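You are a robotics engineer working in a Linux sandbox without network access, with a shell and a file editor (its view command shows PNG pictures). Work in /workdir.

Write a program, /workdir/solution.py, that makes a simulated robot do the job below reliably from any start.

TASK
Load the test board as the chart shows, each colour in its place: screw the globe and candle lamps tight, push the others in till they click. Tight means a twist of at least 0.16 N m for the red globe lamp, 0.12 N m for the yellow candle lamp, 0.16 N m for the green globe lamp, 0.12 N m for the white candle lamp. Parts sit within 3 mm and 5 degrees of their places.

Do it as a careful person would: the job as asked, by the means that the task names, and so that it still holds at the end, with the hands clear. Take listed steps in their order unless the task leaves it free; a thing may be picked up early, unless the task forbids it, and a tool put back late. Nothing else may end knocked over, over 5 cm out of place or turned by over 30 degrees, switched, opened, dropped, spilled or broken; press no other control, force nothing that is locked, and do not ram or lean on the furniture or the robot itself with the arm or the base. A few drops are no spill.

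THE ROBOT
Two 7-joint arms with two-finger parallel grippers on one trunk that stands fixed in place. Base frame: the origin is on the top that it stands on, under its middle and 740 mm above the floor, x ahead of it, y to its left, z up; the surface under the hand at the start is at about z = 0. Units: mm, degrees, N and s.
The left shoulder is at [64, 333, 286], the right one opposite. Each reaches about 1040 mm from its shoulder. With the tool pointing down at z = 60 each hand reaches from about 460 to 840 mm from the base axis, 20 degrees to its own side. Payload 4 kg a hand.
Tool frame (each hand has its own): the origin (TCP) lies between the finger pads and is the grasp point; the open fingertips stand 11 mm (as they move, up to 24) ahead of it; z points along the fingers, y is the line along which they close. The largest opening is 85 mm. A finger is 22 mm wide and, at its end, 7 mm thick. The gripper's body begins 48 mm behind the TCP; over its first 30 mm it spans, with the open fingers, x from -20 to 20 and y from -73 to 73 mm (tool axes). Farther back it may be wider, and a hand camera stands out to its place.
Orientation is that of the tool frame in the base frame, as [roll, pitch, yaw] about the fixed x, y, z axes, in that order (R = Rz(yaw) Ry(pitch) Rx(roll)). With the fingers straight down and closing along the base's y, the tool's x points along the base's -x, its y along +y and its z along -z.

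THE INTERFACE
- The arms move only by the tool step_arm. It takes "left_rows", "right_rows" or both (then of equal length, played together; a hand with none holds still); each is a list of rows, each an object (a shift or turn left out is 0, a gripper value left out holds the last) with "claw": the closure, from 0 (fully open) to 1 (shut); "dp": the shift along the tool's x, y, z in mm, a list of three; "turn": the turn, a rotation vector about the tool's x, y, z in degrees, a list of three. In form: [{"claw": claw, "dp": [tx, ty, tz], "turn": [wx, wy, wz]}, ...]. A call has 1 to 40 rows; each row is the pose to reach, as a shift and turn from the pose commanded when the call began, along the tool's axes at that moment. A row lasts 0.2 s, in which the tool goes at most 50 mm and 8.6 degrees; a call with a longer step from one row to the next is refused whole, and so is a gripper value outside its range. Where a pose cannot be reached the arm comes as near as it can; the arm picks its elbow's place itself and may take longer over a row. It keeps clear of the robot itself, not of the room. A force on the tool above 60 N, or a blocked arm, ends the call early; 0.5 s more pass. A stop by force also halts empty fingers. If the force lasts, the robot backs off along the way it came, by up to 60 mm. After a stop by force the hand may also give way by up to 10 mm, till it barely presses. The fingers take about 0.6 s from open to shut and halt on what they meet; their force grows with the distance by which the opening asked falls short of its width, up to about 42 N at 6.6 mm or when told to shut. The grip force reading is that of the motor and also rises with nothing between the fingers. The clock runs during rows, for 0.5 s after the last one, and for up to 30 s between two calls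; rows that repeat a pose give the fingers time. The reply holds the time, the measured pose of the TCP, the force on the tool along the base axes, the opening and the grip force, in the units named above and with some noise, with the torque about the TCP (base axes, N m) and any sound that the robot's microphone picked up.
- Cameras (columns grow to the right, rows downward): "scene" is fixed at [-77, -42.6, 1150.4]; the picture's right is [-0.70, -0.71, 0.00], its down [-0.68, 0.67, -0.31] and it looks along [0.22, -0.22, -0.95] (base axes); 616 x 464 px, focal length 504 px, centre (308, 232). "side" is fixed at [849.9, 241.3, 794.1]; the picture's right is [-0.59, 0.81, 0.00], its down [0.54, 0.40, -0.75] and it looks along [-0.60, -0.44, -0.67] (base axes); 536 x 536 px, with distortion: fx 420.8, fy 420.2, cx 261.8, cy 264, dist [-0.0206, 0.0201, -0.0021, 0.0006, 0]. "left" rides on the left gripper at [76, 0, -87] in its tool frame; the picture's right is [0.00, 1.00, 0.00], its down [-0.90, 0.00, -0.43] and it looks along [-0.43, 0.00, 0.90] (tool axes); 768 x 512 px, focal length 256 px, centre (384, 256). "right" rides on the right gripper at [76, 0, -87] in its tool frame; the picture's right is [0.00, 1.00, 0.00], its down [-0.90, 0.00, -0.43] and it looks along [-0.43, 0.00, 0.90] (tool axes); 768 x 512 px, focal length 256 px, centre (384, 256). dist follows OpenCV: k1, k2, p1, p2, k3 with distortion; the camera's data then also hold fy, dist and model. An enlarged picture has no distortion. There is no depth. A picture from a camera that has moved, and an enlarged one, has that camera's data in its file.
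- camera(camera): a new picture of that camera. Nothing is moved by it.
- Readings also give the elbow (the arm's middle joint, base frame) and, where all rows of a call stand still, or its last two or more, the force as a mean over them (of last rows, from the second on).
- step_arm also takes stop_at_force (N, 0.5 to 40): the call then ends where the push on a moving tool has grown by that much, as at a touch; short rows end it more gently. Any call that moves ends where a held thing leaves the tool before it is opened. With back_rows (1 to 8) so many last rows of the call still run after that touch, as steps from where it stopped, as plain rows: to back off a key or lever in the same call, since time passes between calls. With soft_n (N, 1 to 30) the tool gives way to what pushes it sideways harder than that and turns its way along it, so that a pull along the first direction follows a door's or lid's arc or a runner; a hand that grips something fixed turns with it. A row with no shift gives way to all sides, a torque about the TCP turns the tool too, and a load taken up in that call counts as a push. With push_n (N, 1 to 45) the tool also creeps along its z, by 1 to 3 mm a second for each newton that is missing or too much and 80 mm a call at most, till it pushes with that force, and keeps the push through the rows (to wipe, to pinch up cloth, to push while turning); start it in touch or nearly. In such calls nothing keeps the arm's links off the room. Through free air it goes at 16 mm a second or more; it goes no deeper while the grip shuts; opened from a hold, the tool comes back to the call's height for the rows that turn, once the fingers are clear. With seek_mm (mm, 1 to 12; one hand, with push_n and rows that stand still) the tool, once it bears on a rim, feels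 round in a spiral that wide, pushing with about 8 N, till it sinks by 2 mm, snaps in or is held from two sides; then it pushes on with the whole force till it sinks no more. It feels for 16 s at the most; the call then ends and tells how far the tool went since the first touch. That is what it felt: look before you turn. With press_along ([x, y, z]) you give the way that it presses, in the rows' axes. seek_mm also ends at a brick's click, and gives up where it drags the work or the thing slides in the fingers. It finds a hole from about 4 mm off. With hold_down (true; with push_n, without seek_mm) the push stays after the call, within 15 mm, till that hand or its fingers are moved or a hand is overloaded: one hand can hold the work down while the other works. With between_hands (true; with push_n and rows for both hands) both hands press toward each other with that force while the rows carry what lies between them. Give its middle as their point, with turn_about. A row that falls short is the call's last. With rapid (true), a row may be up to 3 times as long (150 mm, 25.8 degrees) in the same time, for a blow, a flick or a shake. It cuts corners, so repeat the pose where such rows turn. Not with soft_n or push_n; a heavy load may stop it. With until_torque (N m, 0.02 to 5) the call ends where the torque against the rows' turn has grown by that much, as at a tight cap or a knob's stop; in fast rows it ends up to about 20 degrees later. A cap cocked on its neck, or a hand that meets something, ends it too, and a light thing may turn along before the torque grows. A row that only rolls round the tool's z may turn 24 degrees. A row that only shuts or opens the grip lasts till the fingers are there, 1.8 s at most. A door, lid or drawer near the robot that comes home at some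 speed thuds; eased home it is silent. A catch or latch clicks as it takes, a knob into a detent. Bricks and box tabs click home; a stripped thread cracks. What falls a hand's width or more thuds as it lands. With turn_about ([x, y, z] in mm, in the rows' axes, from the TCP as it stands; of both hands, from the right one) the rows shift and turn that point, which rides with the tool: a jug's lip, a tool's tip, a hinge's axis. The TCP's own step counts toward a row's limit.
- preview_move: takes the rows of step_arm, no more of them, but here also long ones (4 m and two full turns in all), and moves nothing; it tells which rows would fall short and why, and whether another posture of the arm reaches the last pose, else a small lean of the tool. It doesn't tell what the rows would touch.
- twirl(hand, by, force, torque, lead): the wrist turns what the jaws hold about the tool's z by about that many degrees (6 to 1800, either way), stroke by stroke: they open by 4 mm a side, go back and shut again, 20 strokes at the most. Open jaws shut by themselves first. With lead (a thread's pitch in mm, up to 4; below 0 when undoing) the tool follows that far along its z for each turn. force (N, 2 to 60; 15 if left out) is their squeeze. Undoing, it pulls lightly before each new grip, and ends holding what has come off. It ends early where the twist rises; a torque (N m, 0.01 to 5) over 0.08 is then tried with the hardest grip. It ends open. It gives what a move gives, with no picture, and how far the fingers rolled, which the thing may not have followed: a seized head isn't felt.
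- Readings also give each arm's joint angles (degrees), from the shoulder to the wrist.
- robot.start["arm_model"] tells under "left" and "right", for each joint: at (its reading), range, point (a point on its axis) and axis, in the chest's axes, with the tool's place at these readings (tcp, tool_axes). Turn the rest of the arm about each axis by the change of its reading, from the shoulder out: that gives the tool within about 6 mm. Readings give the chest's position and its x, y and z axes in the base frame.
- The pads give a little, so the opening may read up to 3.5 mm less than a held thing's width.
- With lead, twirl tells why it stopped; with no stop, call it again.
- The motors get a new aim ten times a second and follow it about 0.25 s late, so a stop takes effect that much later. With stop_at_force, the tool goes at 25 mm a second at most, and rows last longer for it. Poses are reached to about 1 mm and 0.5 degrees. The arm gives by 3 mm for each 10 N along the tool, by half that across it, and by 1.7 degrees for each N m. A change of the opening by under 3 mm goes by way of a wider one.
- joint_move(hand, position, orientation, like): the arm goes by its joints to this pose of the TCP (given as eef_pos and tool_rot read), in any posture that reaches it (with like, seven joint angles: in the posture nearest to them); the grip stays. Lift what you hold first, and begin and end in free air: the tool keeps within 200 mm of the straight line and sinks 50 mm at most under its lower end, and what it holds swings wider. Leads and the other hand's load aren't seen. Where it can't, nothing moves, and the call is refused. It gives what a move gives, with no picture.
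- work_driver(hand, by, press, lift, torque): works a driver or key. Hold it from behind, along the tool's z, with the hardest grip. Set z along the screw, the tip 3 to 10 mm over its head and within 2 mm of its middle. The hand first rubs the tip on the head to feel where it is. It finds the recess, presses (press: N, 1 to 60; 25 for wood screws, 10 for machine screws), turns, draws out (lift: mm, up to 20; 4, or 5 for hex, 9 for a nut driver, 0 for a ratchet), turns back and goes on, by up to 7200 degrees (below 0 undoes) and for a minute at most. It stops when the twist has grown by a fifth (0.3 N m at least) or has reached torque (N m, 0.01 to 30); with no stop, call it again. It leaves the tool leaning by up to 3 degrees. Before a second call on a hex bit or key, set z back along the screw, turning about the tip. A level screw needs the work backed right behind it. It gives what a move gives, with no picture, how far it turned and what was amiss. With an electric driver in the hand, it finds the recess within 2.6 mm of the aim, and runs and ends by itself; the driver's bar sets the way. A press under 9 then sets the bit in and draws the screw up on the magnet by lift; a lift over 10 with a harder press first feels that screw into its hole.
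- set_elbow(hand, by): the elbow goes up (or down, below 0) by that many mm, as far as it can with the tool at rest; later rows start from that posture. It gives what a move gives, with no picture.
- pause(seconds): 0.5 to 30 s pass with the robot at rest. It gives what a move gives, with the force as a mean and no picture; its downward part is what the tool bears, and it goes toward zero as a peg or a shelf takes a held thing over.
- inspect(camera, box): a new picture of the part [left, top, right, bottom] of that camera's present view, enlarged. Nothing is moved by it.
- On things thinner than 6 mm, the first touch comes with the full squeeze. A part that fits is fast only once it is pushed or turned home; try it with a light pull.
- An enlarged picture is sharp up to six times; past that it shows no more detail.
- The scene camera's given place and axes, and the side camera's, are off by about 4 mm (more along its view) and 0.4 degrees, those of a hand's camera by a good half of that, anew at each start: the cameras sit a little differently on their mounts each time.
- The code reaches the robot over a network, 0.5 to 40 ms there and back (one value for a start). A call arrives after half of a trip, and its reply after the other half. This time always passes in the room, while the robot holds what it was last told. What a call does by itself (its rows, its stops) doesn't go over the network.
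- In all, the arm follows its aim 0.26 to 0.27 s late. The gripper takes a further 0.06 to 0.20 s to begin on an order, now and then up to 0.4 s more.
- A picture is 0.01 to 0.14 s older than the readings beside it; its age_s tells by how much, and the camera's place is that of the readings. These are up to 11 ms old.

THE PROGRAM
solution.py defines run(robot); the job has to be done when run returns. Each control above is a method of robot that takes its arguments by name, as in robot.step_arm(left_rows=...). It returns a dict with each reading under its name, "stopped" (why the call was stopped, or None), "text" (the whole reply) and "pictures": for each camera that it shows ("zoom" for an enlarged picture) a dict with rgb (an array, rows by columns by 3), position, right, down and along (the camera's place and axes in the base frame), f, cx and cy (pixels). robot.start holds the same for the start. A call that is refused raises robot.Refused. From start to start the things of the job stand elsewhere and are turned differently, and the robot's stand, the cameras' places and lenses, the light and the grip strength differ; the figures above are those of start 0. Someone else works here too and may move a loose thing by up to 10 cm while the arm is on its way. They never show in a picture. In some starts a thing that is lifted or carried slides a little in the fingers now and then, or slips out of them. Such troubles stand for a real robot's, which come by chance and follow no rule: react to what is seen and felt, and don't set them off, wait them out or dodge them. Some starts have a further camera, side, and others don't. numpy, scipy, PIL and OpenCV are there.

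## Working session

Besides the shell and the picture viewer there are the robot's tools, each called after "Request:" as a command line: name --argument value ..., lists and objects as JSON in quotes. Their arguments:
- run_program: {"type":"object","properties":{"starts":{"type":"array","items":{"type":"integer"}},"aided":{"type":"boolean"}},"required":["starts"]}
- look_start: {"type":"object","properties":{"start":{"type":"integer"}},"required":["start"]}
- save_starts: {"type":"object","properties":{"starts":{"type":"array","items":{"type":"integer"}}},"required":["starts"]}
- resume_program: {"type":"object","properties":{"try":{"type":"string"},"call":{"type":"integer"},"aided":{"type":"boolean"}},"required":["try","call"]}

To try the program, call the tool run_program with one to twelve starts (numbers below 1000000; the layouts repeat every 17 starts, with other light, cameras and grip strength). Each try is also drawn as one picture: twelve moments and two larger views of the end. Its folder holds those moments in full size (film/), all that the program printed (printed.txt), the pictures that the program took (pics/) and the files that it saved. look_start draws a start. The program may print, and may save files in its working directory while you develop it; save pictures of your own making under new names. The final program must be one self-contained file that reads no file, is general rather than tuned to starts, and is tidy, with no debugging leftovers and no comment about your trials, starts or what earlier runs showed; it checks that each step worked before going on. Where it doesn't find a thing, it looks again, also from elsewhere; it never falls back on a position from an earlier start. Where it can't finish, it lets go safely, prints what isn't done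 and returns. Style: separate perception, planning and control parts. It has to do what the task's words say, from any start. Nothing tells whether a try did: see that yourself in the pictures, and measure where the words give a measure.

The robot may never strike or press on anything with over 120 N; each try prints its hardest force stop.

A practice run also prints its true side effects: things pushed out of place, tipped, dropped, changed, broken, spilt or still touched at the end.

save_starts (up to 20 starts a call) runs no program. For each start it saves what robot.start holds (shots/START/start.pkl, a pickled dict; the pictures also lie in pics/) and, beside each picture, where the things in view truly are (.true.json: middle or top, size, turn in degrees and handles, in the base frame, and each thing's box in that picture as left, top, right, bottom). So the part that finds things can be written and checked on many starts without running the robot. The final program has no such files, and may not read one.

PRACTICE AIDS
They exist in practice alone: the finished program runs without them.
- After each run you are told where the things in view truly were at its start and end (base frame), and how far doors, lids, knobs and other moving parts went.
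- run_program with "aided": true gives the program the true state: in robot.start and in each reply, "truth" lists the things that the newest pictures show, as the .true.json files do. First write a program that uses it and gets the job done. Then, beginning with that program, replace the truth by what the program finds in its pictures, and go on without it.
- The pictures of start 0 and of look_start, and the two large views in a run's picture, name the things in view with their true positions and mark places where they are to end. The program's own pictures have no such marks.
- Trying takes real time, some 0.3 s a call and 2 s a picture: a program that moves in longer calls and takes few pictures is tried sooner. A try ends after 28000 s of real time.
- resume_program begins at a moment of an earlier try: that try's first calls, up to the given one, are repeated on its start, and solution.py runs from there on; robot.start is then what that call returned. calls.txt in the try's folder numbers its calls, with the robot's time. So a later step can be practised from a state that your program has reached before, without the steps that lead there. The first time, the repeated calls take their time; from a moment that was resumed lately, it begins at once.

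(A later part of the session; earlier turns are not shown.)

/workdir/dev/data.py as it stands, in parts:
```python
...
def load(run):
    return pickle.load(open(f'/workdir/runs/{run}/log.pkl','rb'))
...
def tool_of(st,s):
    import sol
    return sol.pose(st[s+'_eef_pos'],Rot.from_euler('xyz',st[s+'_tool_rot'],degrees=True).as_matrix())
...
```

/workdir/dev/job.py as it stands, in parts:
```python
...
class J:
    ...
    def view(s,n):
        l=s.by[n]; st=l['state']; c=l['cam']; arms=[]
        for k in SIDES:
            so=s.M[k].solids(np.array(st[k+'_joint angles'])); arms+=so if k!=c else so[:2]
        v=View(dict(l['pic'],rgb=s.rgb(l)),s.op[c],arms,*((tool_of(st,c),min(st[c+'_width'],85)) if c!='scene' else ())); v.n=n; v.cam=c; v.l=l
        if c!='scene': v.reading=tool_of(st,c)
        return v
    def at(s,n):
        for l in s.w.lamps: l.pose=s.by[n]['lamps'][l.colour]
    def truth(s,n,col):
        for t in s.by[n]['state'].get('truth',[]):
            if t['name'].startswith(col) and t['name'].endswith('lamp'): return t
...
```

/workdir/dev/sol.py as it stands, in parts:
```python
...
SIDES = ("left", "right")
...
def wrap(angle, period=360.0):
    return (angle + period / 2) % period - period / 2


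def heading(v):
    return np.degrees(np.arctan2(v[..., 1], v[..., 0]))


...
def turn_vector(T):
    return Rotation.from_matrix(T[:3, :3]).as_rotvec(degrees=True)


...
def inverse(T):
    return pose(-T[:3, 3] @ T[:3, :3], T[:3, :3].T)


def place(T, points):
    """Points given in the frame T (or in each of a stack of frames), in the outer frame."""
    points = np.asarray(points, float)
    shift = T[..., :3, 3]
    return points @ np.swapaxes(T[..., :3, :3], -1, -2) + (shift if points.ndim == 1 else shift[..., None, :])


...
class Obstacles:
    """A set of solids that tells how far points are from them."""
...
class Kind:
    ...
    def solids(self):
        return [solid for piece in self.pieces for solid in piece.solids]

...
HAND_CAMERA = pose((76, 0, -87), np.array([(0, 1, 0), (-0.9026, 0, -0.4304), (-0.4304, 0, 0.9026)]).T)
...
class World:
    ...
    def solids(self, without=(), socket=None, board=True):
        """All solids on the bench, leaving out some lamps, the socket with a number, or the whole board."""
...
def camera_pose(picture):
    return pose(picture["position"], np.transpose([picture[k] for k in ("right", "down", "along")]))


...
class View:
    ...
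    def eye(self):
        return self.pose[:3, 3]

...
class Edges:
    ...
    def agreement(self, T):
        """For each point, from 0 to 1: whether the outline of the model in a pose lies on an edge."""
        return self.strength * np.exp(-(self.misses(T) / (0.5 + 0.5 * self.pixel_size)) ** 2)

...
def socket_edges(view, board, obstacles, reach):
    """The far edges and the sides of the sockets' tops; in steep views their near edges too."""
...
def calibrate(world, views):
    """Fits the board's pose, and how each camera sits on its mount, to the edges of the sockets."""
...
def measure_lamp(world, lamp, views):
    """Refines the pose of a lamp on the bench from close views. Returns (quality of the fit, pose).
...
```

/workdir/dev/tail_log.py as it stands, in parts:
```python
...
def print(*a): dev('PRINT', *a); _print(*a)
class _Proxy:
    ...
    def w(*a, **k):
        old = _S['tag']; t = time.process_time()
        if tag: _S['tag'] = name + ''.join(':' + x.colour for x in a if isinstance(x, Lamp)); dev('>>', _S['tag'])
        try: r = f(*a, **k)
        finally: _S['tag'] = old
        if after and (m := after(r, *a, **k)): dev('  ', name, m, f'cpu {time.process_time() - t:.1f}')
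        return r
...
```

```bash
cd /workdir/dev; cat > q8.py <<'E'
from job import *
np.set_printoptions(precision=2)
# mount at rest, from the start pictures
for f in sorted(glob.glob('/workdir/shots/*/start.pkl'))[:8]:
    S=pickle.load(open(f,'rb'))
    for s in SIDES:
        M=inverse(tool_of(S,s))@camera_pose(S['pictures'][s]); print(f.split('/')[-2],s,M[:3,3]-HAND_CAMERA[:3,3],turn_vector(inverse(HAND_CAMERA)@M), S['pictures'][s]['f'], S['pictures'][s]['rgb'].shape)
# end yaw of plugs relative to the board
import collections
Y=collections.defaultdict(list)
for d in sorted(glob.glob('/workdir/runs/01[356]_*/job.pkl')):
    run=d.split('/')[-2]; D=pickle.load(open(d,'rb')); T={}
    for l in D['log']:
        for t in l['state'].get('truth',[]): T[t['name']]=t
    b=[t for n,t in T.items() if 'board' in n and 'chart' not in n][0]
    o=[]
    for n,t in T.items():
        if n.endswith('lamp') and n.split()[0] not in('red','green','yellow','white') and abs(t['centre'][0]-249)<40 and t['tilt']<10 and t['foot_top_z'][0]>20:
            e=wrap(t['yaw']-b['yaw'],90); Y[n.split()[1]].append(e); o.append((n.split()[0],e,t['tilt'],t['foot_top_z'][0]))
    print(run,b['yaw'],o)
print({k:sorted(v) for k,v in Y.items()})
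E
python q8.py
```

```text
0 left [-0.2  0.6  0.6] [ 0.   -0.04 -0.01] 256.0 (512, 768, 3)
0 right [0.   1.05 1.  ] [-0.01 -0.05 -0.01] 256.0 (512, 768, 3)
1 left [0.1 0.6 0.6] [ 0.01 -0.1  -0.01] 256.0 (512, 768, 3)
1 right [0.5 0.3 0.9] [ 0.01 -0.09 -0.02] 256.0 (512, 768, 3)
10 left [-0.2  0.7  0.4] [ 0.06 -0.06  0.04] 256.0 (512, 768, 3)
10 right [-0.25  0.87  0.57] [ 0.12 -0.01  0.01] 256.0 (512, 768, 3)
1000 left [-0.6  0.5  0.4] [ 0.1   0.02 -0.04] 256.0 (512, 768, 3)
1000 right [-0.4  0.4  0.8] [ 0.15  0.02 -0.07] 256.0 (512, 768, 3)
11 left [-0.9  0.2  0.5] [0.09 0.   0.01] 256.0 (512, 768, 3)
11 right [-1.1  0.   0.9] [0.06 0.   0.01] 256.0 (512, 768, 3)
12 left [-0.8  0.1  0.4] [-0.03  0.01 -0.02] 256.0 (512, 768, 3)
12 right [-1.    0.15  0.8 ] [-0.07 -0.03 -0.02] 256.0 (512, 768, 3)
13 left [-0.5  0.9  0.4] [0.08 0.01 0.07] 256.0 (512, 768, 3)
13 right [-0.45  0.67  0.87] [0.13 0.08 0.03] 256.0 (512, 768, 3)
14 left [-0.1  0.5  0.3] [-0.04  0.01  0.02] 256.0 (512, 768, 3)
14 right [0.2  0.55 0.9 ] [-0.03 -0.02 -0.03] 256.0 (512, 768, 3)Traceback (most recent call last):
  File "/workdir/dev/q8.py", line 15, in <module>
    b=[t for n,t in T.items() if 'board' in n and 'chart' not in n][0]
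      ~~~~~~~~~~~~~~~~~~~~~~~~~~~~~~~~~~~~~~~~~~~~~~~~~~~~~~~~~~~~~^^^
IndexError: list index out of range
```

```bash
cd /workdir/dev; python - <<'E'
import pickle
D=pickle.load(open('/workdir/runs/016_start50/job.pkl','rb')); T={}
for l in D['log']:
    for t in l['state'].get('truth',[]): T[t['name']]=t
for n,t in T.items(): print(n,{k:v for k,v in t.items() if k in('centre','yaw','tilt','foot_top_z')})
print([(l['n'],l['tag'],l['cam']) for l in D['log'][:30]])
E
```

```text
blue spot lamp {'centre': [249.0, 30.0, 52.0], 'yaw': 87.0, 'tilt': 0, 'foot_top_z': [28.0, 75.0]}
orange spot lamp {'centre': [249.0, -90.0, 52.0], 'yaw': 90.0, 'tilt': 0, 'foot_top_z': [28.0, 75.0]}
pink capsule lamp {'centre': [249.0, 90.0, 57.0], 'yaw': 91.0, 'tilt': 0, 'foot_top_z': [28.0, 86.0]}
purple capsule lamp {'centre': [249.0, -30.0, 57.0], 'yaw': -90.0, 'tilt': 0, 'foot_top_z': [28.0, 86.0]}
red globe lamp {'centre': [325.0, 126.0, 72.0], 'yaw': -23.0, 'tilt': 0, 'foot_top_z': [28.0, 116.0]}
yellow candle lamp {'centre': [325.0, 42.0, 75.0], 'yaw': 130.0, 'tilt': 0, 'foot_top_z': [28.0, 122.0]}
green globe lamp {'centre': [325.0, -42.0, 72.0], 'yaw': 32.0, 'tilt': 0, 'foot_top_z': [28.0, 116.0]}
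white candle lamp {'centre': [325.0, -126.0, 75.0], 'yaw': 20.0, 'tilt': 0, 'foot_top_z': [28.0, 122.0]}
black tube lamp {'centre': [249.0, 150.0, 79.0], 'yaw': 90.0, 'tilt': 0, 'foot_top_z': [28.0, 129.0]}
teal tube lamp {'centre': [249.0, -150.0, 79.0], 'yaw': 90.0, 'tilt': 0, 'foot_top_z': [28.0, 129.0]}
loading chart {'centre': [585.0, -82.0, 133.0], 'yaw': -82.0, 'tilt': 0, 'foot_top_z': [0.0, 265.0]}
lamp carrier {'centre': [310.0, 315.0, 13.0], 'yaw': -90.0, 'tilt': 0, 'foot_top_z': [0.0, 26.0]}
parts crate {'centre': [620.0, -460.0, 45.0], 'yaw': -92.0, 'tilt': 0, 'foot_top_z': [0.0, 90.0]}
[(3, 'survey', 'left'), (4, 'survey', 'right'), (5, 'survey', 'scene'), (17, 'survey', 'right'), (20, 'survey', 'right'), (23, 'survey', 'right'), (26, 'survey', 'right'), (29, 'survey', 'right'), (34, 'survey', 'left'), (37, 'survey', 'left'), (40, 'survey', 'left'), (43, 'board_views', 'left'), (46, 'board_views', 'left'), (52, 'board_views', 'left'), (57, 'board_views', 'right'), (60, 'board_views', 'right'), (64, 'board_views', 'right'), (70, 'examine:white', 'left'), (71, 'examine:white', 'left'), (75, 'pick:white', 'left'), (78, 'pick:white', 'left'), (83, 'pick:white', 'left'), (86, 'start_thread', 'left'), (97, 'reach_round:white', 'left'), (164, 'confirm:white', 'left'), (167, 'examine:red', 'left'), (168, 'examine:red', 'left'), (172, 'pick:red', 'left'), (175, 'pick:red', 'left'), (180, 'pick:red', 'left')]
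```

```bash
cd /workdir/dev; cat > q8.py <<'E'
from job import *
np.set_printoptions(precision=2)
import collections
Y=collections.defaultdict(list)
for d in sorted(glob.glob('/workdir/runs/01[356]_*/job.pkl')):
    run=d.split('/')[-2]; D=pickle.load(open(d,'rb')); T={}
    for l in D['log']:
        for t in l['state'].get('truth',[]): T[t['name']]=t
    o=[]
    for n,t in T.items():
        if n.endswith('lamp') and n.split()[0] not in('red','green','yellow','white') and abs(t['centre'][0]-249)<60 and t['tilt']<10 and t['foot_top_z'][0]>20:
            e=wrap(t['yaw'],90); Y[n.split()[1]].append(e); o.append((n.split()[0],e))
    print(run,round(heading(D['world'][0][:3,0]),2),D['world'][0][:2,3],o)
for k,v in Y.items(): print(k,sorted(collections.Counter(v).items()))
E
python q8.py | cut -c1-170
cat > q9.py <<'E'
"calibration with tool pose from reading vs from picture"
from job import *
np.set_printoptions(precision=2)
for run in sys.argv[1:]:
  for mode in (0,1):
    j=J(run); ns=[l['n'] for l in j.log if l['tag'] in('survey','board_views')]
    def V(n):
        v=j.view(n)
        if mode and v.cam!='scene': v.tool=camera_pose(v.l['pic'])@inverse(HAND_CAMERA)
        return v
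    views=[V(n) for n in ns]; j.at(ns[0])
    for o in j.op.values(): o.correction=np.eye(4)
    calibrate(j.w,views); ob=Obstacles(j.w.solids(board=False))
    ag=np.concatenate([e.agreement(j.w.board) for v in views if (e:=socket_edges(v,j.w.board,ob,1.0))]).mean()
    E=[];Q=[]
    for col in j.L:
        ls=[l for l in j.log if l['tag'] in('examine:'+col,'pick:'+col) and l['box'] and not l['held']]
        if not ls: continue
        ls=[l for l in ls if ls[-1]['n']-l['n']<25]; n=ls[-1]['n']; t=j.truth(n,col); j.at(n)
        if not t or t['tilt'] or j.L[col].pose is None: continue
        q,T=measure_lamp(j.w,j.L[col],[V(l['n']) for l in ls]); c=j.L[col].kind.corners
        E.append(place(T,(c.min(0)+c.max(0))/2)-t['centre']); Q.append(q)
    print(run,mode,j.w.board[:2,3],'agree %.3f'%ag,'q %.3f'%np.mean(Q),'err mean',np.mean(E,0),'sd',np.std(E,0),len(E))
E
(python q9.py 016_start34 016_start37 016_start43 016_start45 > /tmp/a.txt &  python q9.py 016_start35 016_start38 016_start44 016_start46 > /tmp/b.txt; wait); cat /tmp/a.txt /tmp/b.txt
```

```text
013_start18 0.01 [ 287.13 -150.01] [('blue', 0.0), ('orange', 0.0), ('pink', -2.0), ('purple', -1.0), ('black', 0.0), ('teal', 0.0)]
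013_start19 -0.0 [287.   -50.02] [('blue', 2.0), ('orange', -1.0), ('pink', 1.0), ('purple', -2.0), ('black', 0.0), ('teal', -1.0)]
013_start20 -0.02 [287.04 199.97] [('blue', -1.0), ('pink', 0.0), ('purple', -4.0), ('black', 0.0), ('teal', 0.0), ('orange', 0.0)]
013_start22 -0.01 [287.17 199.94] [('blue', 0.0), ('orange', 0.0), ('pink', 0.0), ('purple', -1.0), ('teal', 0.0)]
013_start23 0.0 [ 286.94 -250.07] [('blue', 0.0), ('orange', 3.0), ('pink', 2.0), ('purple', 1.0), ('black', 0.0), ('teal', 0.0)]
013_start24 -0.0 [287.01  49.94] [('blue', 0.0), ('orange', 1.0), ('pink', -2.0), ('purple', 0.0), ('black', 0.0), ('teal', 0.0)]
013_start25 -0.06 [286.95 249.96] [('blue', 0.0), ('orange', 0.0), ('pink', 1.0), ('purple', 0.0), ('black', 0.0), ('teal', 0.0)]
013_start26 0.02 [ 287.09 -149.88] [('blue', 0.0), ('orange', 0.0), ('pink', -1.0), ('purple', -2.0), ('black', 0.0), ('teal', 0.0)]
013_start29 0.04 [286.99 149.88] [('blue', 0.0), ('orange', 1.0), ('pink', 0.0), ('purple', -1.0), ('black', 0.0), ('teal', 0.0)]
013_start30 -0.04 [286.89 -50.01] [('blue', 0.0), ('orange', 3.0), ('pink', 1.0), ('purple', -1.0), ('black', 0.0), ('teal', -1.0)]
013_start31 -0.03 [286.96 149.95] [('blue', -1.0), ('orange', -1.0), ('pink', -1.0), ('purple', 2.0), ('black', 0.0), ('teal', 0.0)]
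013_start32 0.0 [287.08  50.  ] [('blue', 1.0), ('orange', 0.0), ('pink', 1.0), ('purple', 0.0), ('black', 0.0), ('teal', 0.0)]
015_start39 -0.01 [287.08 199.9 ] [('blue', -1.0), ('orange', 0.0), ('pink', 0.0), ('purple', 0.0), ('black', 1.0), ('teal', 0.0)]
016_start34 -0.03 [ 286.96 -250.14] [('blue', -1.0), ('orange', 0.0), ('pink', -1.0), ('purple', -2.0), ('black', 0.0), ('teal', 0.0)]
016_start35 -0.02 [ 287.06 -150.01] [('blue', -1.0), ('orange', 0.0), ('pink', 0.0), ('purple', -1.0), ('black', 0.0), ('teal', 0.0)]
016_start37 0.02 [287.13 199.89] [('blue', 0.0), ('orange', -1.0), ('pink', 0.0), ('purple', 0.0), ('black', 0.0), ('teal', 0.0)]
016_start38 0.03 [ 286.96 -150.07] [('blue', -1.0), ('orange', 3.0), ('pink', -1.0), ('purple', 1.0), ('black', 0.0), ('teal', 0.0)]
016_start40 0.02 [ 286.98 -250.18] [('blue', 0.0), ('orange', 1.0), ('pink', 1.0), ('purple', 0.0), ('black', 1.0), ('teal', 0.0)]
016_start43 -0.03 [ 287.11 -150.  ] [('blue', 0.0), ('orange', 0.0), ('pink', -4.0), ('purple', -2.0), ('black', 0.0), ('teal', 2.0)]
016_start44 0.03 [286.87  49.97] [('blue', 0.0), ('orange', 0.0), ('pink', -1.0), ('purple', 1.0), ('black', 0.0), ('teal', 0.0)]
016_start45 -0.01 [286.81 100.01] [('blue', 0.0), ('orange', 0.0), ('pink', 3.0), ('purple', 2.0), ('black', 0.0), ('teal', 0.0)]
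016_start46 0.02 [287.   149.95] [('blue', 0.0), ('orange', 0.0), ('pink', 0.0), ('purple', -1.0), ('black', 0.0), ('teal', 0.0)]
016_start48 0.04 [287.2  149.87] [('blue', 1.0), ('orange', 0.0), ('pink', -2.0), ('purple', -1.0), ('black', 3.0), ('teal', 0.0)]
016_start49 -0.01 [286.89  49.98] [('blue', 0.0), ('orange', -1.0), ('pink', -4.0), ('purple', 2.0), ('black', 0.0), ('teal', 0.0)]
016_start50 -0.02 [287.09  -0.1 ] [('blue', -3.0), ('orange', 0.0), ('pink', 1.0), ('purple', 0.0), ('black', 0.0), ('teal', 0.0)]
spot [(-3.0, 1), (-1.0, 10), (0.0, 30), (1.0, 5), (2.0, 1), (3.0, 3)]
capsule [(-4.0, 3), (-2.0, 7), (-1.0, 12), (0.0, 14), (1.0, 9), (2.0, 4), (3.0, 1)]
tube [(-1.0, 2), (0.0, 43), (1.0, 2), (2.0, 1), (3.0, 1)]
016_start34 0 [ 286.96 -250.14] agree 0.645 q 0.569 err mean [-0.1   0.01  0.35] sd [0.39 0.3  0.67] 10
016_start34 1 [ 287.68 -250.26] agree 0.641 q 0.522 err mean [ 0.58 -0.19  0.34] sd [0.39 0.41 0.78] 10
016_start37 0 [287.13 199.89] agree 0.660 q 0.588 err mean [ 0.11 -0.11  0.22] sd [0.25 0.4  0.4 ] 9
016_start37 1 [287.69 199.74] agree 0.664 q 0.590 err mean [ 0.77 -0.27  0.07] sd [0.21 0.33 0.47] 9
016_start43 0 [ 287.11 -150.  ] agree 0.648 q 0.602 err mean [ 0.02 -0.06  0.09] sd [0.3  0.28 0.52] 9
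016_start43 1 [ 286.33 -149.58] agree 0.648 q 0.573 err mean [-0.64  0.34 -0.03] sd [0.26 0.38 0.55] 9
016_start45 0 [286.81 100.01] agree 0.609 q 0.542 err mean [-0.08  0.01 -0.12] sd [0.51 0.38 0.55] 10
016_start45 1 [286.21  99.  ] agree 0.605 q 0.535 err mean [-0.61 -0.72 -0.25] sd [0.57 0.49 0.66] 10
016_start35 0 [ 287.06 -150.01] agree 0.640 q 0.559 err mean [-0.02 -0.12 -0.15] sd [0.44 0.33 0.45] 9
016_start35 1 [ 287.83 -149.75] agree 0.639 q 0.570 err mean [0.9  0.07 0.17] sd [0.34 0.37 0.49] 9
016_start38 0 [ 286.96 -150.07] agree 0.570 q 0.582 err mean [-0.03 -0.14 -0.58] sd [0.28 0.5  0.52] 8
016_start38 1 [ 287.41 -148.86] agree 0.541 q 0.540 err mean [ 0.27  0.55 -0.45] sd [0.26 0.52 0.91] 8
016_start44 0 [286.87  49.97] agree 0.650 q 0.561 err mean [-0.17 -0.4  -0.17] sd [0.52 0.38 1.  ] 9
016_start44 1 [286.09  49.76] agree 0.653 q 0.553 err mean [-0.98 -0.46  0.29] sd [0.44 0.62 0.67] 9
016_start46 0 [287.   149.95] agree 0.671 q 0.597 err mean [ 0.02 -0.14  0.05] sd [0.25 0.3  0.66] 9
016_start46 1 [287.6  149.43] agree 0.674 q 0.623 err mean [ 0.4  -0.56  0.04] sd [0.31 0.31 0.66] 9
```

```bash
cd /workdir/runs; for p in "016_start43 pink" "016_start49 pink" "013_start20 purple" "016_start38 orange" "016_start48 black"; do set -- $p; echo "== $p"; awk "/>> examine:$2/{f=1} f{print} /stands_there $2/{f=0}" $1/dev.txt | grep -v "PREVIEW" | grep -E "find_plug|measure_held|snap|seek|enter|stands_there|plan_transfer" | cut -c1-230 | tail -9; done
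```

```text
== 016_start43 pink
[451 725s]    find_plug pink 6.9 tip [ 556.3 -326.3    0.7] tilt 0.0 yaw -133.6 ERR(0) [ 0.3 -0.3  0.7] tilt 0 dyaw 4.4 cpu 0.6
[452 725s]    plan_transfer right socket lean 0 w 16.4 open 38.4 at [-0.   0.  51.6] cost 0.0 cpu 0.6
[463 738s]    measure_held pink q 0.75 d [-0.3  0.4  0.1] [-0.3 -0.3  0. ] tip [ 556.3 -327.3   20.6] tilt 0.4 yaw -133.9 ERR(0) [-0.5 -0.5  0.6] tilt 0 dyaw 4.1 cpu 0.9
[466 744s]    measure_held pink q 0.63 d [-0.1  0.2  0. ] [-0.1 -0.1  0. ] tip [248.1 -59.4  67. ] tilt 0.1 yaw -90.1 ERR(0) [ 0.1  0.6 -0. ] tilt 0 dyaw 3.9 cpu 0.8
[470 749s]     r 10 {'stop_at_force': np.float64(4.0)} p [249.1, -60.1, 80.1] w 16.6 F [-0.1, -0.2, -2.9] Tz 0.01 row 9 (right hand): the force on the tool changed by as much as was a {'heard': 'snap'}
[470 749s]    enter 0.4 off [-0.4 -0.2] cpu 0.9
[474 753s]    stands_there pink True tip [249.1 -60.   28. ] tilt 0.0 yaw -90.0 ERR(0) [ 0.1  0.  -0. ] tilt 0 dyaw 4.0 cpu 0.3
== 016_start49 pink
[589 832s]    find_plug pink 9.2 tip [ 136.3 -103.2    1.5] tilt 0.0 yaw -39.4 ERR(0) [ 0.3 -0.2  1.5] tilt 0 dyaw 3.6 cpu 0.6
[590 832s]    plan_transfer left socket lean 0 w 16.4 open 38.4 at [ 0.   0.  51.6] cost 0.2 cpu 0.5
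[602 845s]    measure_held pink q 0.62 d [-0.3 -0.   0.2] [ 0.1 -0.4  0. ] tip [ 137.5 -104.    21.6] tilt 0.4 yaw -39.4 ERR(0) [ 0.5 -0.2  0.6] tilt 1 dyaw 3.6 cpu 0.9
[605 849s]    measure_held pink q 0.69 d [-0.3 -0.   0.1] [ 0.1 -0.4 -0. ] tip [247.7 139.9  64.8] tilt 0.5 yaw -89.8 ERR(0) [-0.3 -0.4  0.8] tilt 0 dyaw 3.2 cpu 0.9
[610 855s]     l 10 {'stop_at_force': np.float64(4.0)} p [249.1, 140.1, 81.8] w 16.6 F [-2.8, -3.9, -1.0] Tz 0.06 row 9 (left hand): the force on the tool changed by as much as was as {'heard': 'snap'}
[610 855s]    enter 1.0 off [-0.3 -0.2] cpu 0.9
[614 860s]    stands_there pink True tip [248.9 140.   28. ] tilt 0.0 yaw -90.0 ERR(0) [-0.1 -0.  -0. ] tilt 0 dyaw 4.0 cpu 0.3
== 013_start20 purple
[412 724s]    find_plug purple 8.1 tip [194.6 421.4  -0.2] tilt 0.0 yaw -157.3 ERR(0) [-0.4  0.4 -0.2] tilt 0 dyaw 4.7 cpu 0.5
[412 724s]    plan_transfer right socket lean 24 w 16.4 open 38.4 at [-0.   4.3 50.7] cost 1.6 cpu 0.4
[422 739s]    measure_held purple q 0.66 d [ 0.4 -0.5 -0.2] [ 0.3  0.4 -0.2] tip [196.2 421.9  20.1] tilt 0.6 yaw -157.3 ERR(0) [-0.1  1.   0.1] tilt 1 dyaw 4.7 cpu 1.2
[424 744s]    measure_held purple q 0.78 d [ 0.3 -0.1 -0.3] [0.  0.4 0. ] tip [246.5 169.2  68.6] tilt 0.4 yaw -89.9 ERR(0) [-0.7  0.3  0.6] tilt 1 dyaw 4.1 cpu 1.1
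[429 750s]    enter 9.8 off [-0.1 -0.3] cpu 1.2
[431 751s]    measure_held purple q 0.74 d [ 0.1 -0.  -0.1] [ 0.   0.1 -0. ] tip [250.2 171.5  58.3] tilt 0.6 yaw -90.0 ERR(0) [-0.1  0.6  0.3] tilt 1 dyaw 4.0 cpu 1.3
[436 757s]    enter 9.8 off [0.3 0. ] cpu 1.4
[437 760s]     r 4 {'push_n': np.float64(14.0), 'press_along': array([0.4, 0. , 0.9]), 'seek_mm': np.int64(3)} p [252.1, 170.3, 78.5] w 16.5 F [-0.4, 0.1, 1.3] Tz -0.05 row 4 (right hand): it sank and bears again, or is held from 
[440 762s]    stands_there purple True tip [249. 170.  28.] tilt 0.0 yaw -90.0 ERR(0) [ 0. -0. -0.] tilt 0 dyaw 4.0 cpu 0.3
== 016_start38 orange
[667 928s]    find_plug orange 5.3 tip [251.1  62.7   0.2] tilt 0.0 yaw 69.1 ERR(0) [ 0.1 -0.3 -0.2] tilt 0 dyaw -3.9 cpu 0.9
[668 928s]    plan_transfer left socket lean 12 w 48.3 open 70.3 at [ 1.4 -0.4 50.5] cost 1.0 cpu 1.9
[680 944s]    measure_held orange q 0.71 d [-1.8  0.   5.3] [-0.   0.4  0. ] tip [251.2  62.7  13.8] tilt 0.5 yaw 69.1 ERR(0) [ 0.1  0.9 -5.6] tilt 1 dyaw -3.9 cpu 0.9
[683 949s]    measure_held orange q 0.71 d [-0.  -0.   0.1] [0.1 0.  0.1] tip [ 247.4 -238.1   70.4] tilt 0.2 yaw 89.9 ERR(0) [ 0.4  1.  -5.1] tilt 1 dyaw -4.1 cpu 1.0
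[688 956s]    enter 3.0 off [ 0.3 -1.8] cpu 1.1
[690 961s]     l 4 {'push_n': np.float64(14.0), 'press_along': array([-0.2, -0. ,  1. ]), 'seek_mm': np.int64(3)} p [249.5, -238.5, 79.3] w 49.0 F [-0.5, -1.2, 1.5] Tz 0.01 row 4 (left hand): it sank and bears again, or is held fr
[693 964s]    stands_there orange True tip [ 249.  -240.1   28. ] tilt 0.0 yaw 90.0 ERR(0) [ 0.  -0.1 -0.5] tilt 0 dyaw -3.0 cpu 0.3
== 016_start48 black
[480 753s]    enter 6.6 off [1.4 0.1] cpu 1.3
[481 756s]     l 4 {'push_n': np.float64(14.0), 'press_along': array([ 0.2, -0. ,  1. ]), 'seek_mm': np.int64(3)} p [248.6, 178.9, 78.0] w 48.3 F [-1.0, -0.9, 0.6] Tz -0.01 row 4 (left hand): it sank and bears again, or is held fr
[484 758s]    stands_there blue True tip [249.2 179.8  28. ] tilt 0.0 yaw 90.0 ERR(0) [ 0.2 -0.2 -0.5] tilt 0 dyaw -1.0 cpu 0.3
[492 779s]    plan_transfer left socket lean 24 w 27 open 49 at [ 0.  -4.1 87.1] cost 1.5 cpu 0.1
[503 791s]    measure_held black q 0.45 d [ 0.4 -0.3 -0.2] [ 0.1  0.4 -0.2] tip [448.8 651.7  20.4] tilt 0.5 yaw 159.6 ERR(0) [-0.2  0.2 -0.1] tilt 0 dyaw -0.4 cpu 2.0
[506 796s]    measure_held black q 0.58 d [-0.3 -0.3  0.2] [-0.  -0.4 -0.9] tip [247.2 298.8  72. ] tilt 0.5 yaw 90.9 ERR(0) [-0.5 -0.5  0.5] tilt 1 dyaw -6.1 cpu 1.7
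[511 803s]    enter 6.8 off [0.1 0.1] cpu 1.8
[512 814s]     l 4 {'push_n': np.float64(14.0), 'press_along': array([ 0.4, -0. ,  0.9]), 'seek_mm': np.int64(3)} p [252.8, 299.7, 115.5] w 26.1 F [0.0, -0.1, 0.0] Tz -0.02 row 4 (left hand): it sank and bears again, or is held fr
[515 817s]    stands_there black True tip [249.1 299.8  28. ] tilt 0.0 yaw 90.0 ERR(0) [ 0.1 -0.2 -0.5] tilt 0 dyaw -3.0 cpu 0.3
```

```bash
cd /workdir/runs; grep -h REFUSED 01[356]*/dev.txt | cut -c1-330; grep -l REFUSED 01[356]*/dev.txt; grep -c swing_to 01[356]*/dev.txt | grep -v ":0"; grep -B12 -A6 -m1 REFUSED 016_start50/dev.txt | grep -v PREVIEW | cut -c1-250
```

```text
[770 1434s] REFUSED joint_move it found no way there; nothing moved
[485 762s] REFUSED joint_move it found no way there; nothing moved
[486 764s] REFUSED joint_move it found no way there; nothing moved
[531 823s] REFUSED joint_move it found no way there; nothing moved
016_start37/dev.txt
016_start48/dev.txt
016_start50/dev.txt
013_start18/dev.txt:1
013_start19/dev.txt:1
013_start23/dev.txt:1
013_start24/dev.txt:1
013_start30/dev.txt:2
013_start31/dev.txt:1
013_start32/dev.txt:2
015_start39/dev.txt:1
016_start34/dev.txt:3
016_start37/dev.txt:2
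016_start38/dev.txt:1
016_start40/dev.txt:1
016_start43/dev.txt:2
016_start44/dev.txt:1
016_start48/dev.txt:1
016_start49/dev.txt:1
016_start50/dev.txt:6
[522 806s]    plan_transfer right socket lean 36 w 16.4 open 38.4 at [-4.4 -4.4 54.6] cost 6.2 cpu 10.3
[522 806s] >> pick:purple
[529 820s]     r 15 {} p [152.6, 365.7, 159.7] w 38.6 F [0.4, 0.1, -0.2] Tz 0.01  {'right hand out of reach,': "row 14 (row 14: the arm would meet the robot's body; short by 29.0 mm and 1.0 degrees)"}
[529 820s] PRINT Setback: the arm fell short of a pose.
[529 820s] >> recover
[531 823s]     r 9 {} p [151.6, 364.2, 279.1] w 38.6 F [1.1, 0.4, 0.7] Tz 0.02  {'right hand out of reach,': 'row 7 (row 7: the arm would meet the other arm; short by 11.0 mm and 0.0 degrees)'}
[531 823s] REFUSED joint_move it found no way there; nothing moved
[532 824s]     r 3 {} p [151.8, 364.2, 278.7] w 38.6 F [-0.3, -1.5, -0.2] Tz 0.02  {'right hand out of reach,': 'row 1 (row 1: the arm would meet the other arm; short by 18.0 mm and 0.0 degrees)'}
[533 832s]    swing_to right [ 185.9 -546.9  460.2] cpu 0.0
[533 832s] >> examine:purple
[535 838s]     r 25 {} p [137.2, 102.6, 159.9] w 84.8 F [-0.1, 0.4, 0.3] Tz 0.0  
[539 841s]     r 9 {} p [389.1, 247.5, 161.5] w 84.8 F [-0.4, 0.2, -0.1] Tz 0.0  
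[540 841s]    measure_lamp purple 2 q 0.73 tip [145.1 370.3   1. ] tilt 0.0 yaw 109.3 ERR(0) [0.1 0.3 1. ] tilt 0 dyaw -0.7 cpu 0.3
```

```bash
cd /workdir/runs; grep -B8 -A6 -m1 REFUSED 016_start48/dev.txt | cut -c1-330;  echo; grep -B8 -A3 -m1 REFUSED 016_start37/dev.txt | cut -c1-330; cd ../dev; python - <<'E'
from job import *
for run,n in (('016_start48',485),('016_start37',770)):
    j=J(run)
    for l in j.log:
        if abs(l['n']-n)<22: print(run,l['n'],l['tag'],l['state']['left_joint angles'],l['state']['right_joint angles'])
print(j.M['left'].limits)
E
```

```text
[474 746s] >> plug_in
[475 746s]    measure_held blue q 0.65 d [ 0.2 -0.  -0.2] [-0.1 -0.1  0. ] tip [248.7 182.   65.4] tilt 0.3 yaw 90.2 ERR(0) [-0.2  0.1 -0.1] tilt 0 dyaw -0.8 cpu 1.2
[480 753s]     l 11 {'stop_at_force': np.float64(4.0)} p [250.1, 178.6, 84.5] w 48.3 F [-0.5, -0.3, -0.2] Tz -0.04 row 8 (left hand): the force on the tool changed by as much as was as 
[480 753s]    enter 6.6 off [1.4 0.1] cpu 1.3
[481 756s]     l 4 {'push_n': np.float64(14.0), 'press_along': array([ 0.2, -0. ,  1. ]), 'seek_mm': np.int64(3)} p [248.6, 178.9, 78.0] w 48.3 F [-1.0, -0.9, 0.6] Tz -0.01 row 4 (left hand): it sank and bears again, or is held from two sides {'the left tool went since': '[-0.5, 0.5, -5.7]', 'heard': 'snap'}
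[482 756s]     l 1 {} p [248.5, 178.9, 77.9] w 60.7 F [-0.5, -0.6, 0.4] Tz -0.04  
[482 756s] >> confirm:blue
[484 758s]    stands_there blue True tip [249.2 179.8  28. ] tilt 0.0 yaw 90.0 ERR(0) [ 0.2 -0.2 -0.5] tilt 0 dyaw -1.0 cpu 0.3
[485 762s] REFUSED joint_move it found no way there; nothing moved
[485 762s] PRINT Setback: a call was refused (it found no way there; nothing moved).
[485 762s] >> recover
[486 764s] REFUSED joint_move it found no way there; nothing moved
[486 764s] PRINT Setback: a call was refused (it found no way there; nothing moved).
[486 764s] >> recover
[487 777s]    swing_to left [185.1 546.7 460.1] cpu 0.0

[759 1420s]    enter 11.3 off [0.8 0.3] cpu 0.8
[760 1422s]     r 4 {'push_n': np.float64(14.0), 'press_along': array([ 0., -0.,  1.]), 'seek_mm': np.int64(3)} p [249.1, 170.1, 80.8] w 16.5 F [-0.8, 0.3, 0.0] Tz -0.02 row 4 (right hand): it sank and bears again, or is held from two side {'the right tool went sinc': '[-0.8, -0.2, -10.3]', 'heard': 'snap'}
[761 1424s]     r 1 {} p [249.1, 170.1, 80.8] w 28.3 F [-0.5, 0.4, 0.0] Tz 0.03  
[761 1424s] >> confirm:purple
[763 1425s]    stands_there purple True tip [249.1 169.9  28. ] tilt 0.0 yaw -90.0 ERR(0) [ 0.1 -0.1 -0. ] tilt 0 dyaw 0.0 cpu 0.2
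[763 1425s] >> check_board
[764 1425s]     PREVIEW r 32 right hand would fall short: row 24, 25, 26, 27, 28, 29, 30, 31, 32 (row 24: joint 5, 7 at its end (1 is at the shoulder); short by 1.0 mm and 130.0 degrees; another posture of the arm reaches the last pose)
[766 1427s]     r 2 {} p [240.0, 167.1, 239.6] w 85.2 F [-0.2, -0.1, -1.5] Tz 0.03  
[770 1434s] REFUSED joint_move it found no way there; nothing moved
[770 1434s] PRINT Setback: a call was refused (it found no way there; nothing moved).
[770 1434s] >> recover
[770 1434s] PRINT All lamps are in their sockets.
016_start48 464 pick:blue [52.5, 74.2, -61.4, 39.7, -131.2, -77.4, 49.5] [-12.5, -11.3, 36.2, 86.6, 6.8, 102.1, -10.2]
016_start48 467 pick:blue [52.3, 76.6, -61.0, 41.2, -130.1, -74.3, 49.5] [-12.5, -11.3, 36.2, 86.6, 6.8, 102.1, -10.2]
016_start48 472 pick:blue [52.8, 75.3, -61.6, 39.4, -130.6, -76.8, 50.0] [-12.5, -11.3, 36.2, 86.6, 6.8, 102.1, -10.2]
016_start48 475 plug_in [-1.1, 67.0, -100.9, 132.7, -119.6, -92.3, 153.1] [-12.5, -11.3, 36.2, 86.6, 6.8, 102.1, -10.2]
016_start48 484 confirm:blue [-3.4, 62.2, -106.6, 128.4, -126.3, -95.6, 157.7] [-12.5, -11.3, 36.2, 86.6, 6.8, 102.1, -10.2]
016_start48 490 examine:black [-32.3, 23.1, 24.5, 109.6, -12.4, 50.1, -17.0] [-12.5, -11.2, 36.2, 86.6, 6.8, 102.1, -10.2]
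016_start48 491 examine:black [-32.3, 23.1, 24.5, 109.6, -12.4, 50.1, -17.0] [-12.5, -11.2, 36.2, 86.6, 6.8, 102.1, -10.2]
016_start48 495 pick:black [-38.5, 52.2, 16.1, 60.3, -19.9, 92.1, -15.1] [-12.5, -11.3, 36.2, 86.6, 6.8, 102.1, -10.2]
016_start48 498 pick:black [-38.5, 55.8, 15.3, 65.0, -20.7, 84.5, -13.1] [-12.5, -11.3, 36.2, 86.6, 6.8, 102.1, -10.2]
016_start48 503 pick:black [-38.3, 54.0, 15.8, 64.0, -20.0, 86.6, -13.9] [-12.5, -11.3, 36.2, 86.6, 6.8, 102.1, -10.2]
016_start48 506 plug_in [1.5, 17.2, -5.0, 124.3, -1.2, 62.3, -5.9] [-12.5, -11.3, 36.2, 86.6, 6.8, 102.1, -10.2]
016_start37 749 pick:purple [-33.0, -9.4, 20.3, 86.7, 3.7, 102.0, -6.3] [47.1, 29.9, -30.9, 137.4, -136.7, -22.0, -96.5]
016_start37 752 pick:purple [-33.0, -9.4, 20.3, 86.7, 3.7, 102.0, -6.3] [42.0, 27.1, -36.9, 136.3, -142.0, -26.4, -91.5]
016_start37 755 plug_in [-33.0, -9.4, 20.3, 86.7, 3.7, 102.0, -6.3] [56.9, 42.5, -21.8, 83.6, -162.4, -56.8, -143.3]
016_start37 763 confirm:purple [-33.0, -9.4, 20.3, 86.7, 3.7, 102.0, -6.3] [56.6, 40.4, -23.1, 79.1, -163.2, -64.2, -142.5]
016_start37 767 check_board [-33.0, -9.4, 20.3, 86.7, 3.7, 102.0, -6.3] [53.1, 36.4, -31.2, 73.1, -161.5, -75.4, -133.9]
[[-175.  175.]
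 [-126.  126.]
 [-175.  175.]
 [   2.  145.]
 [-175.  175.]
 [-117.  117.]
 [-175.  175.]]
```

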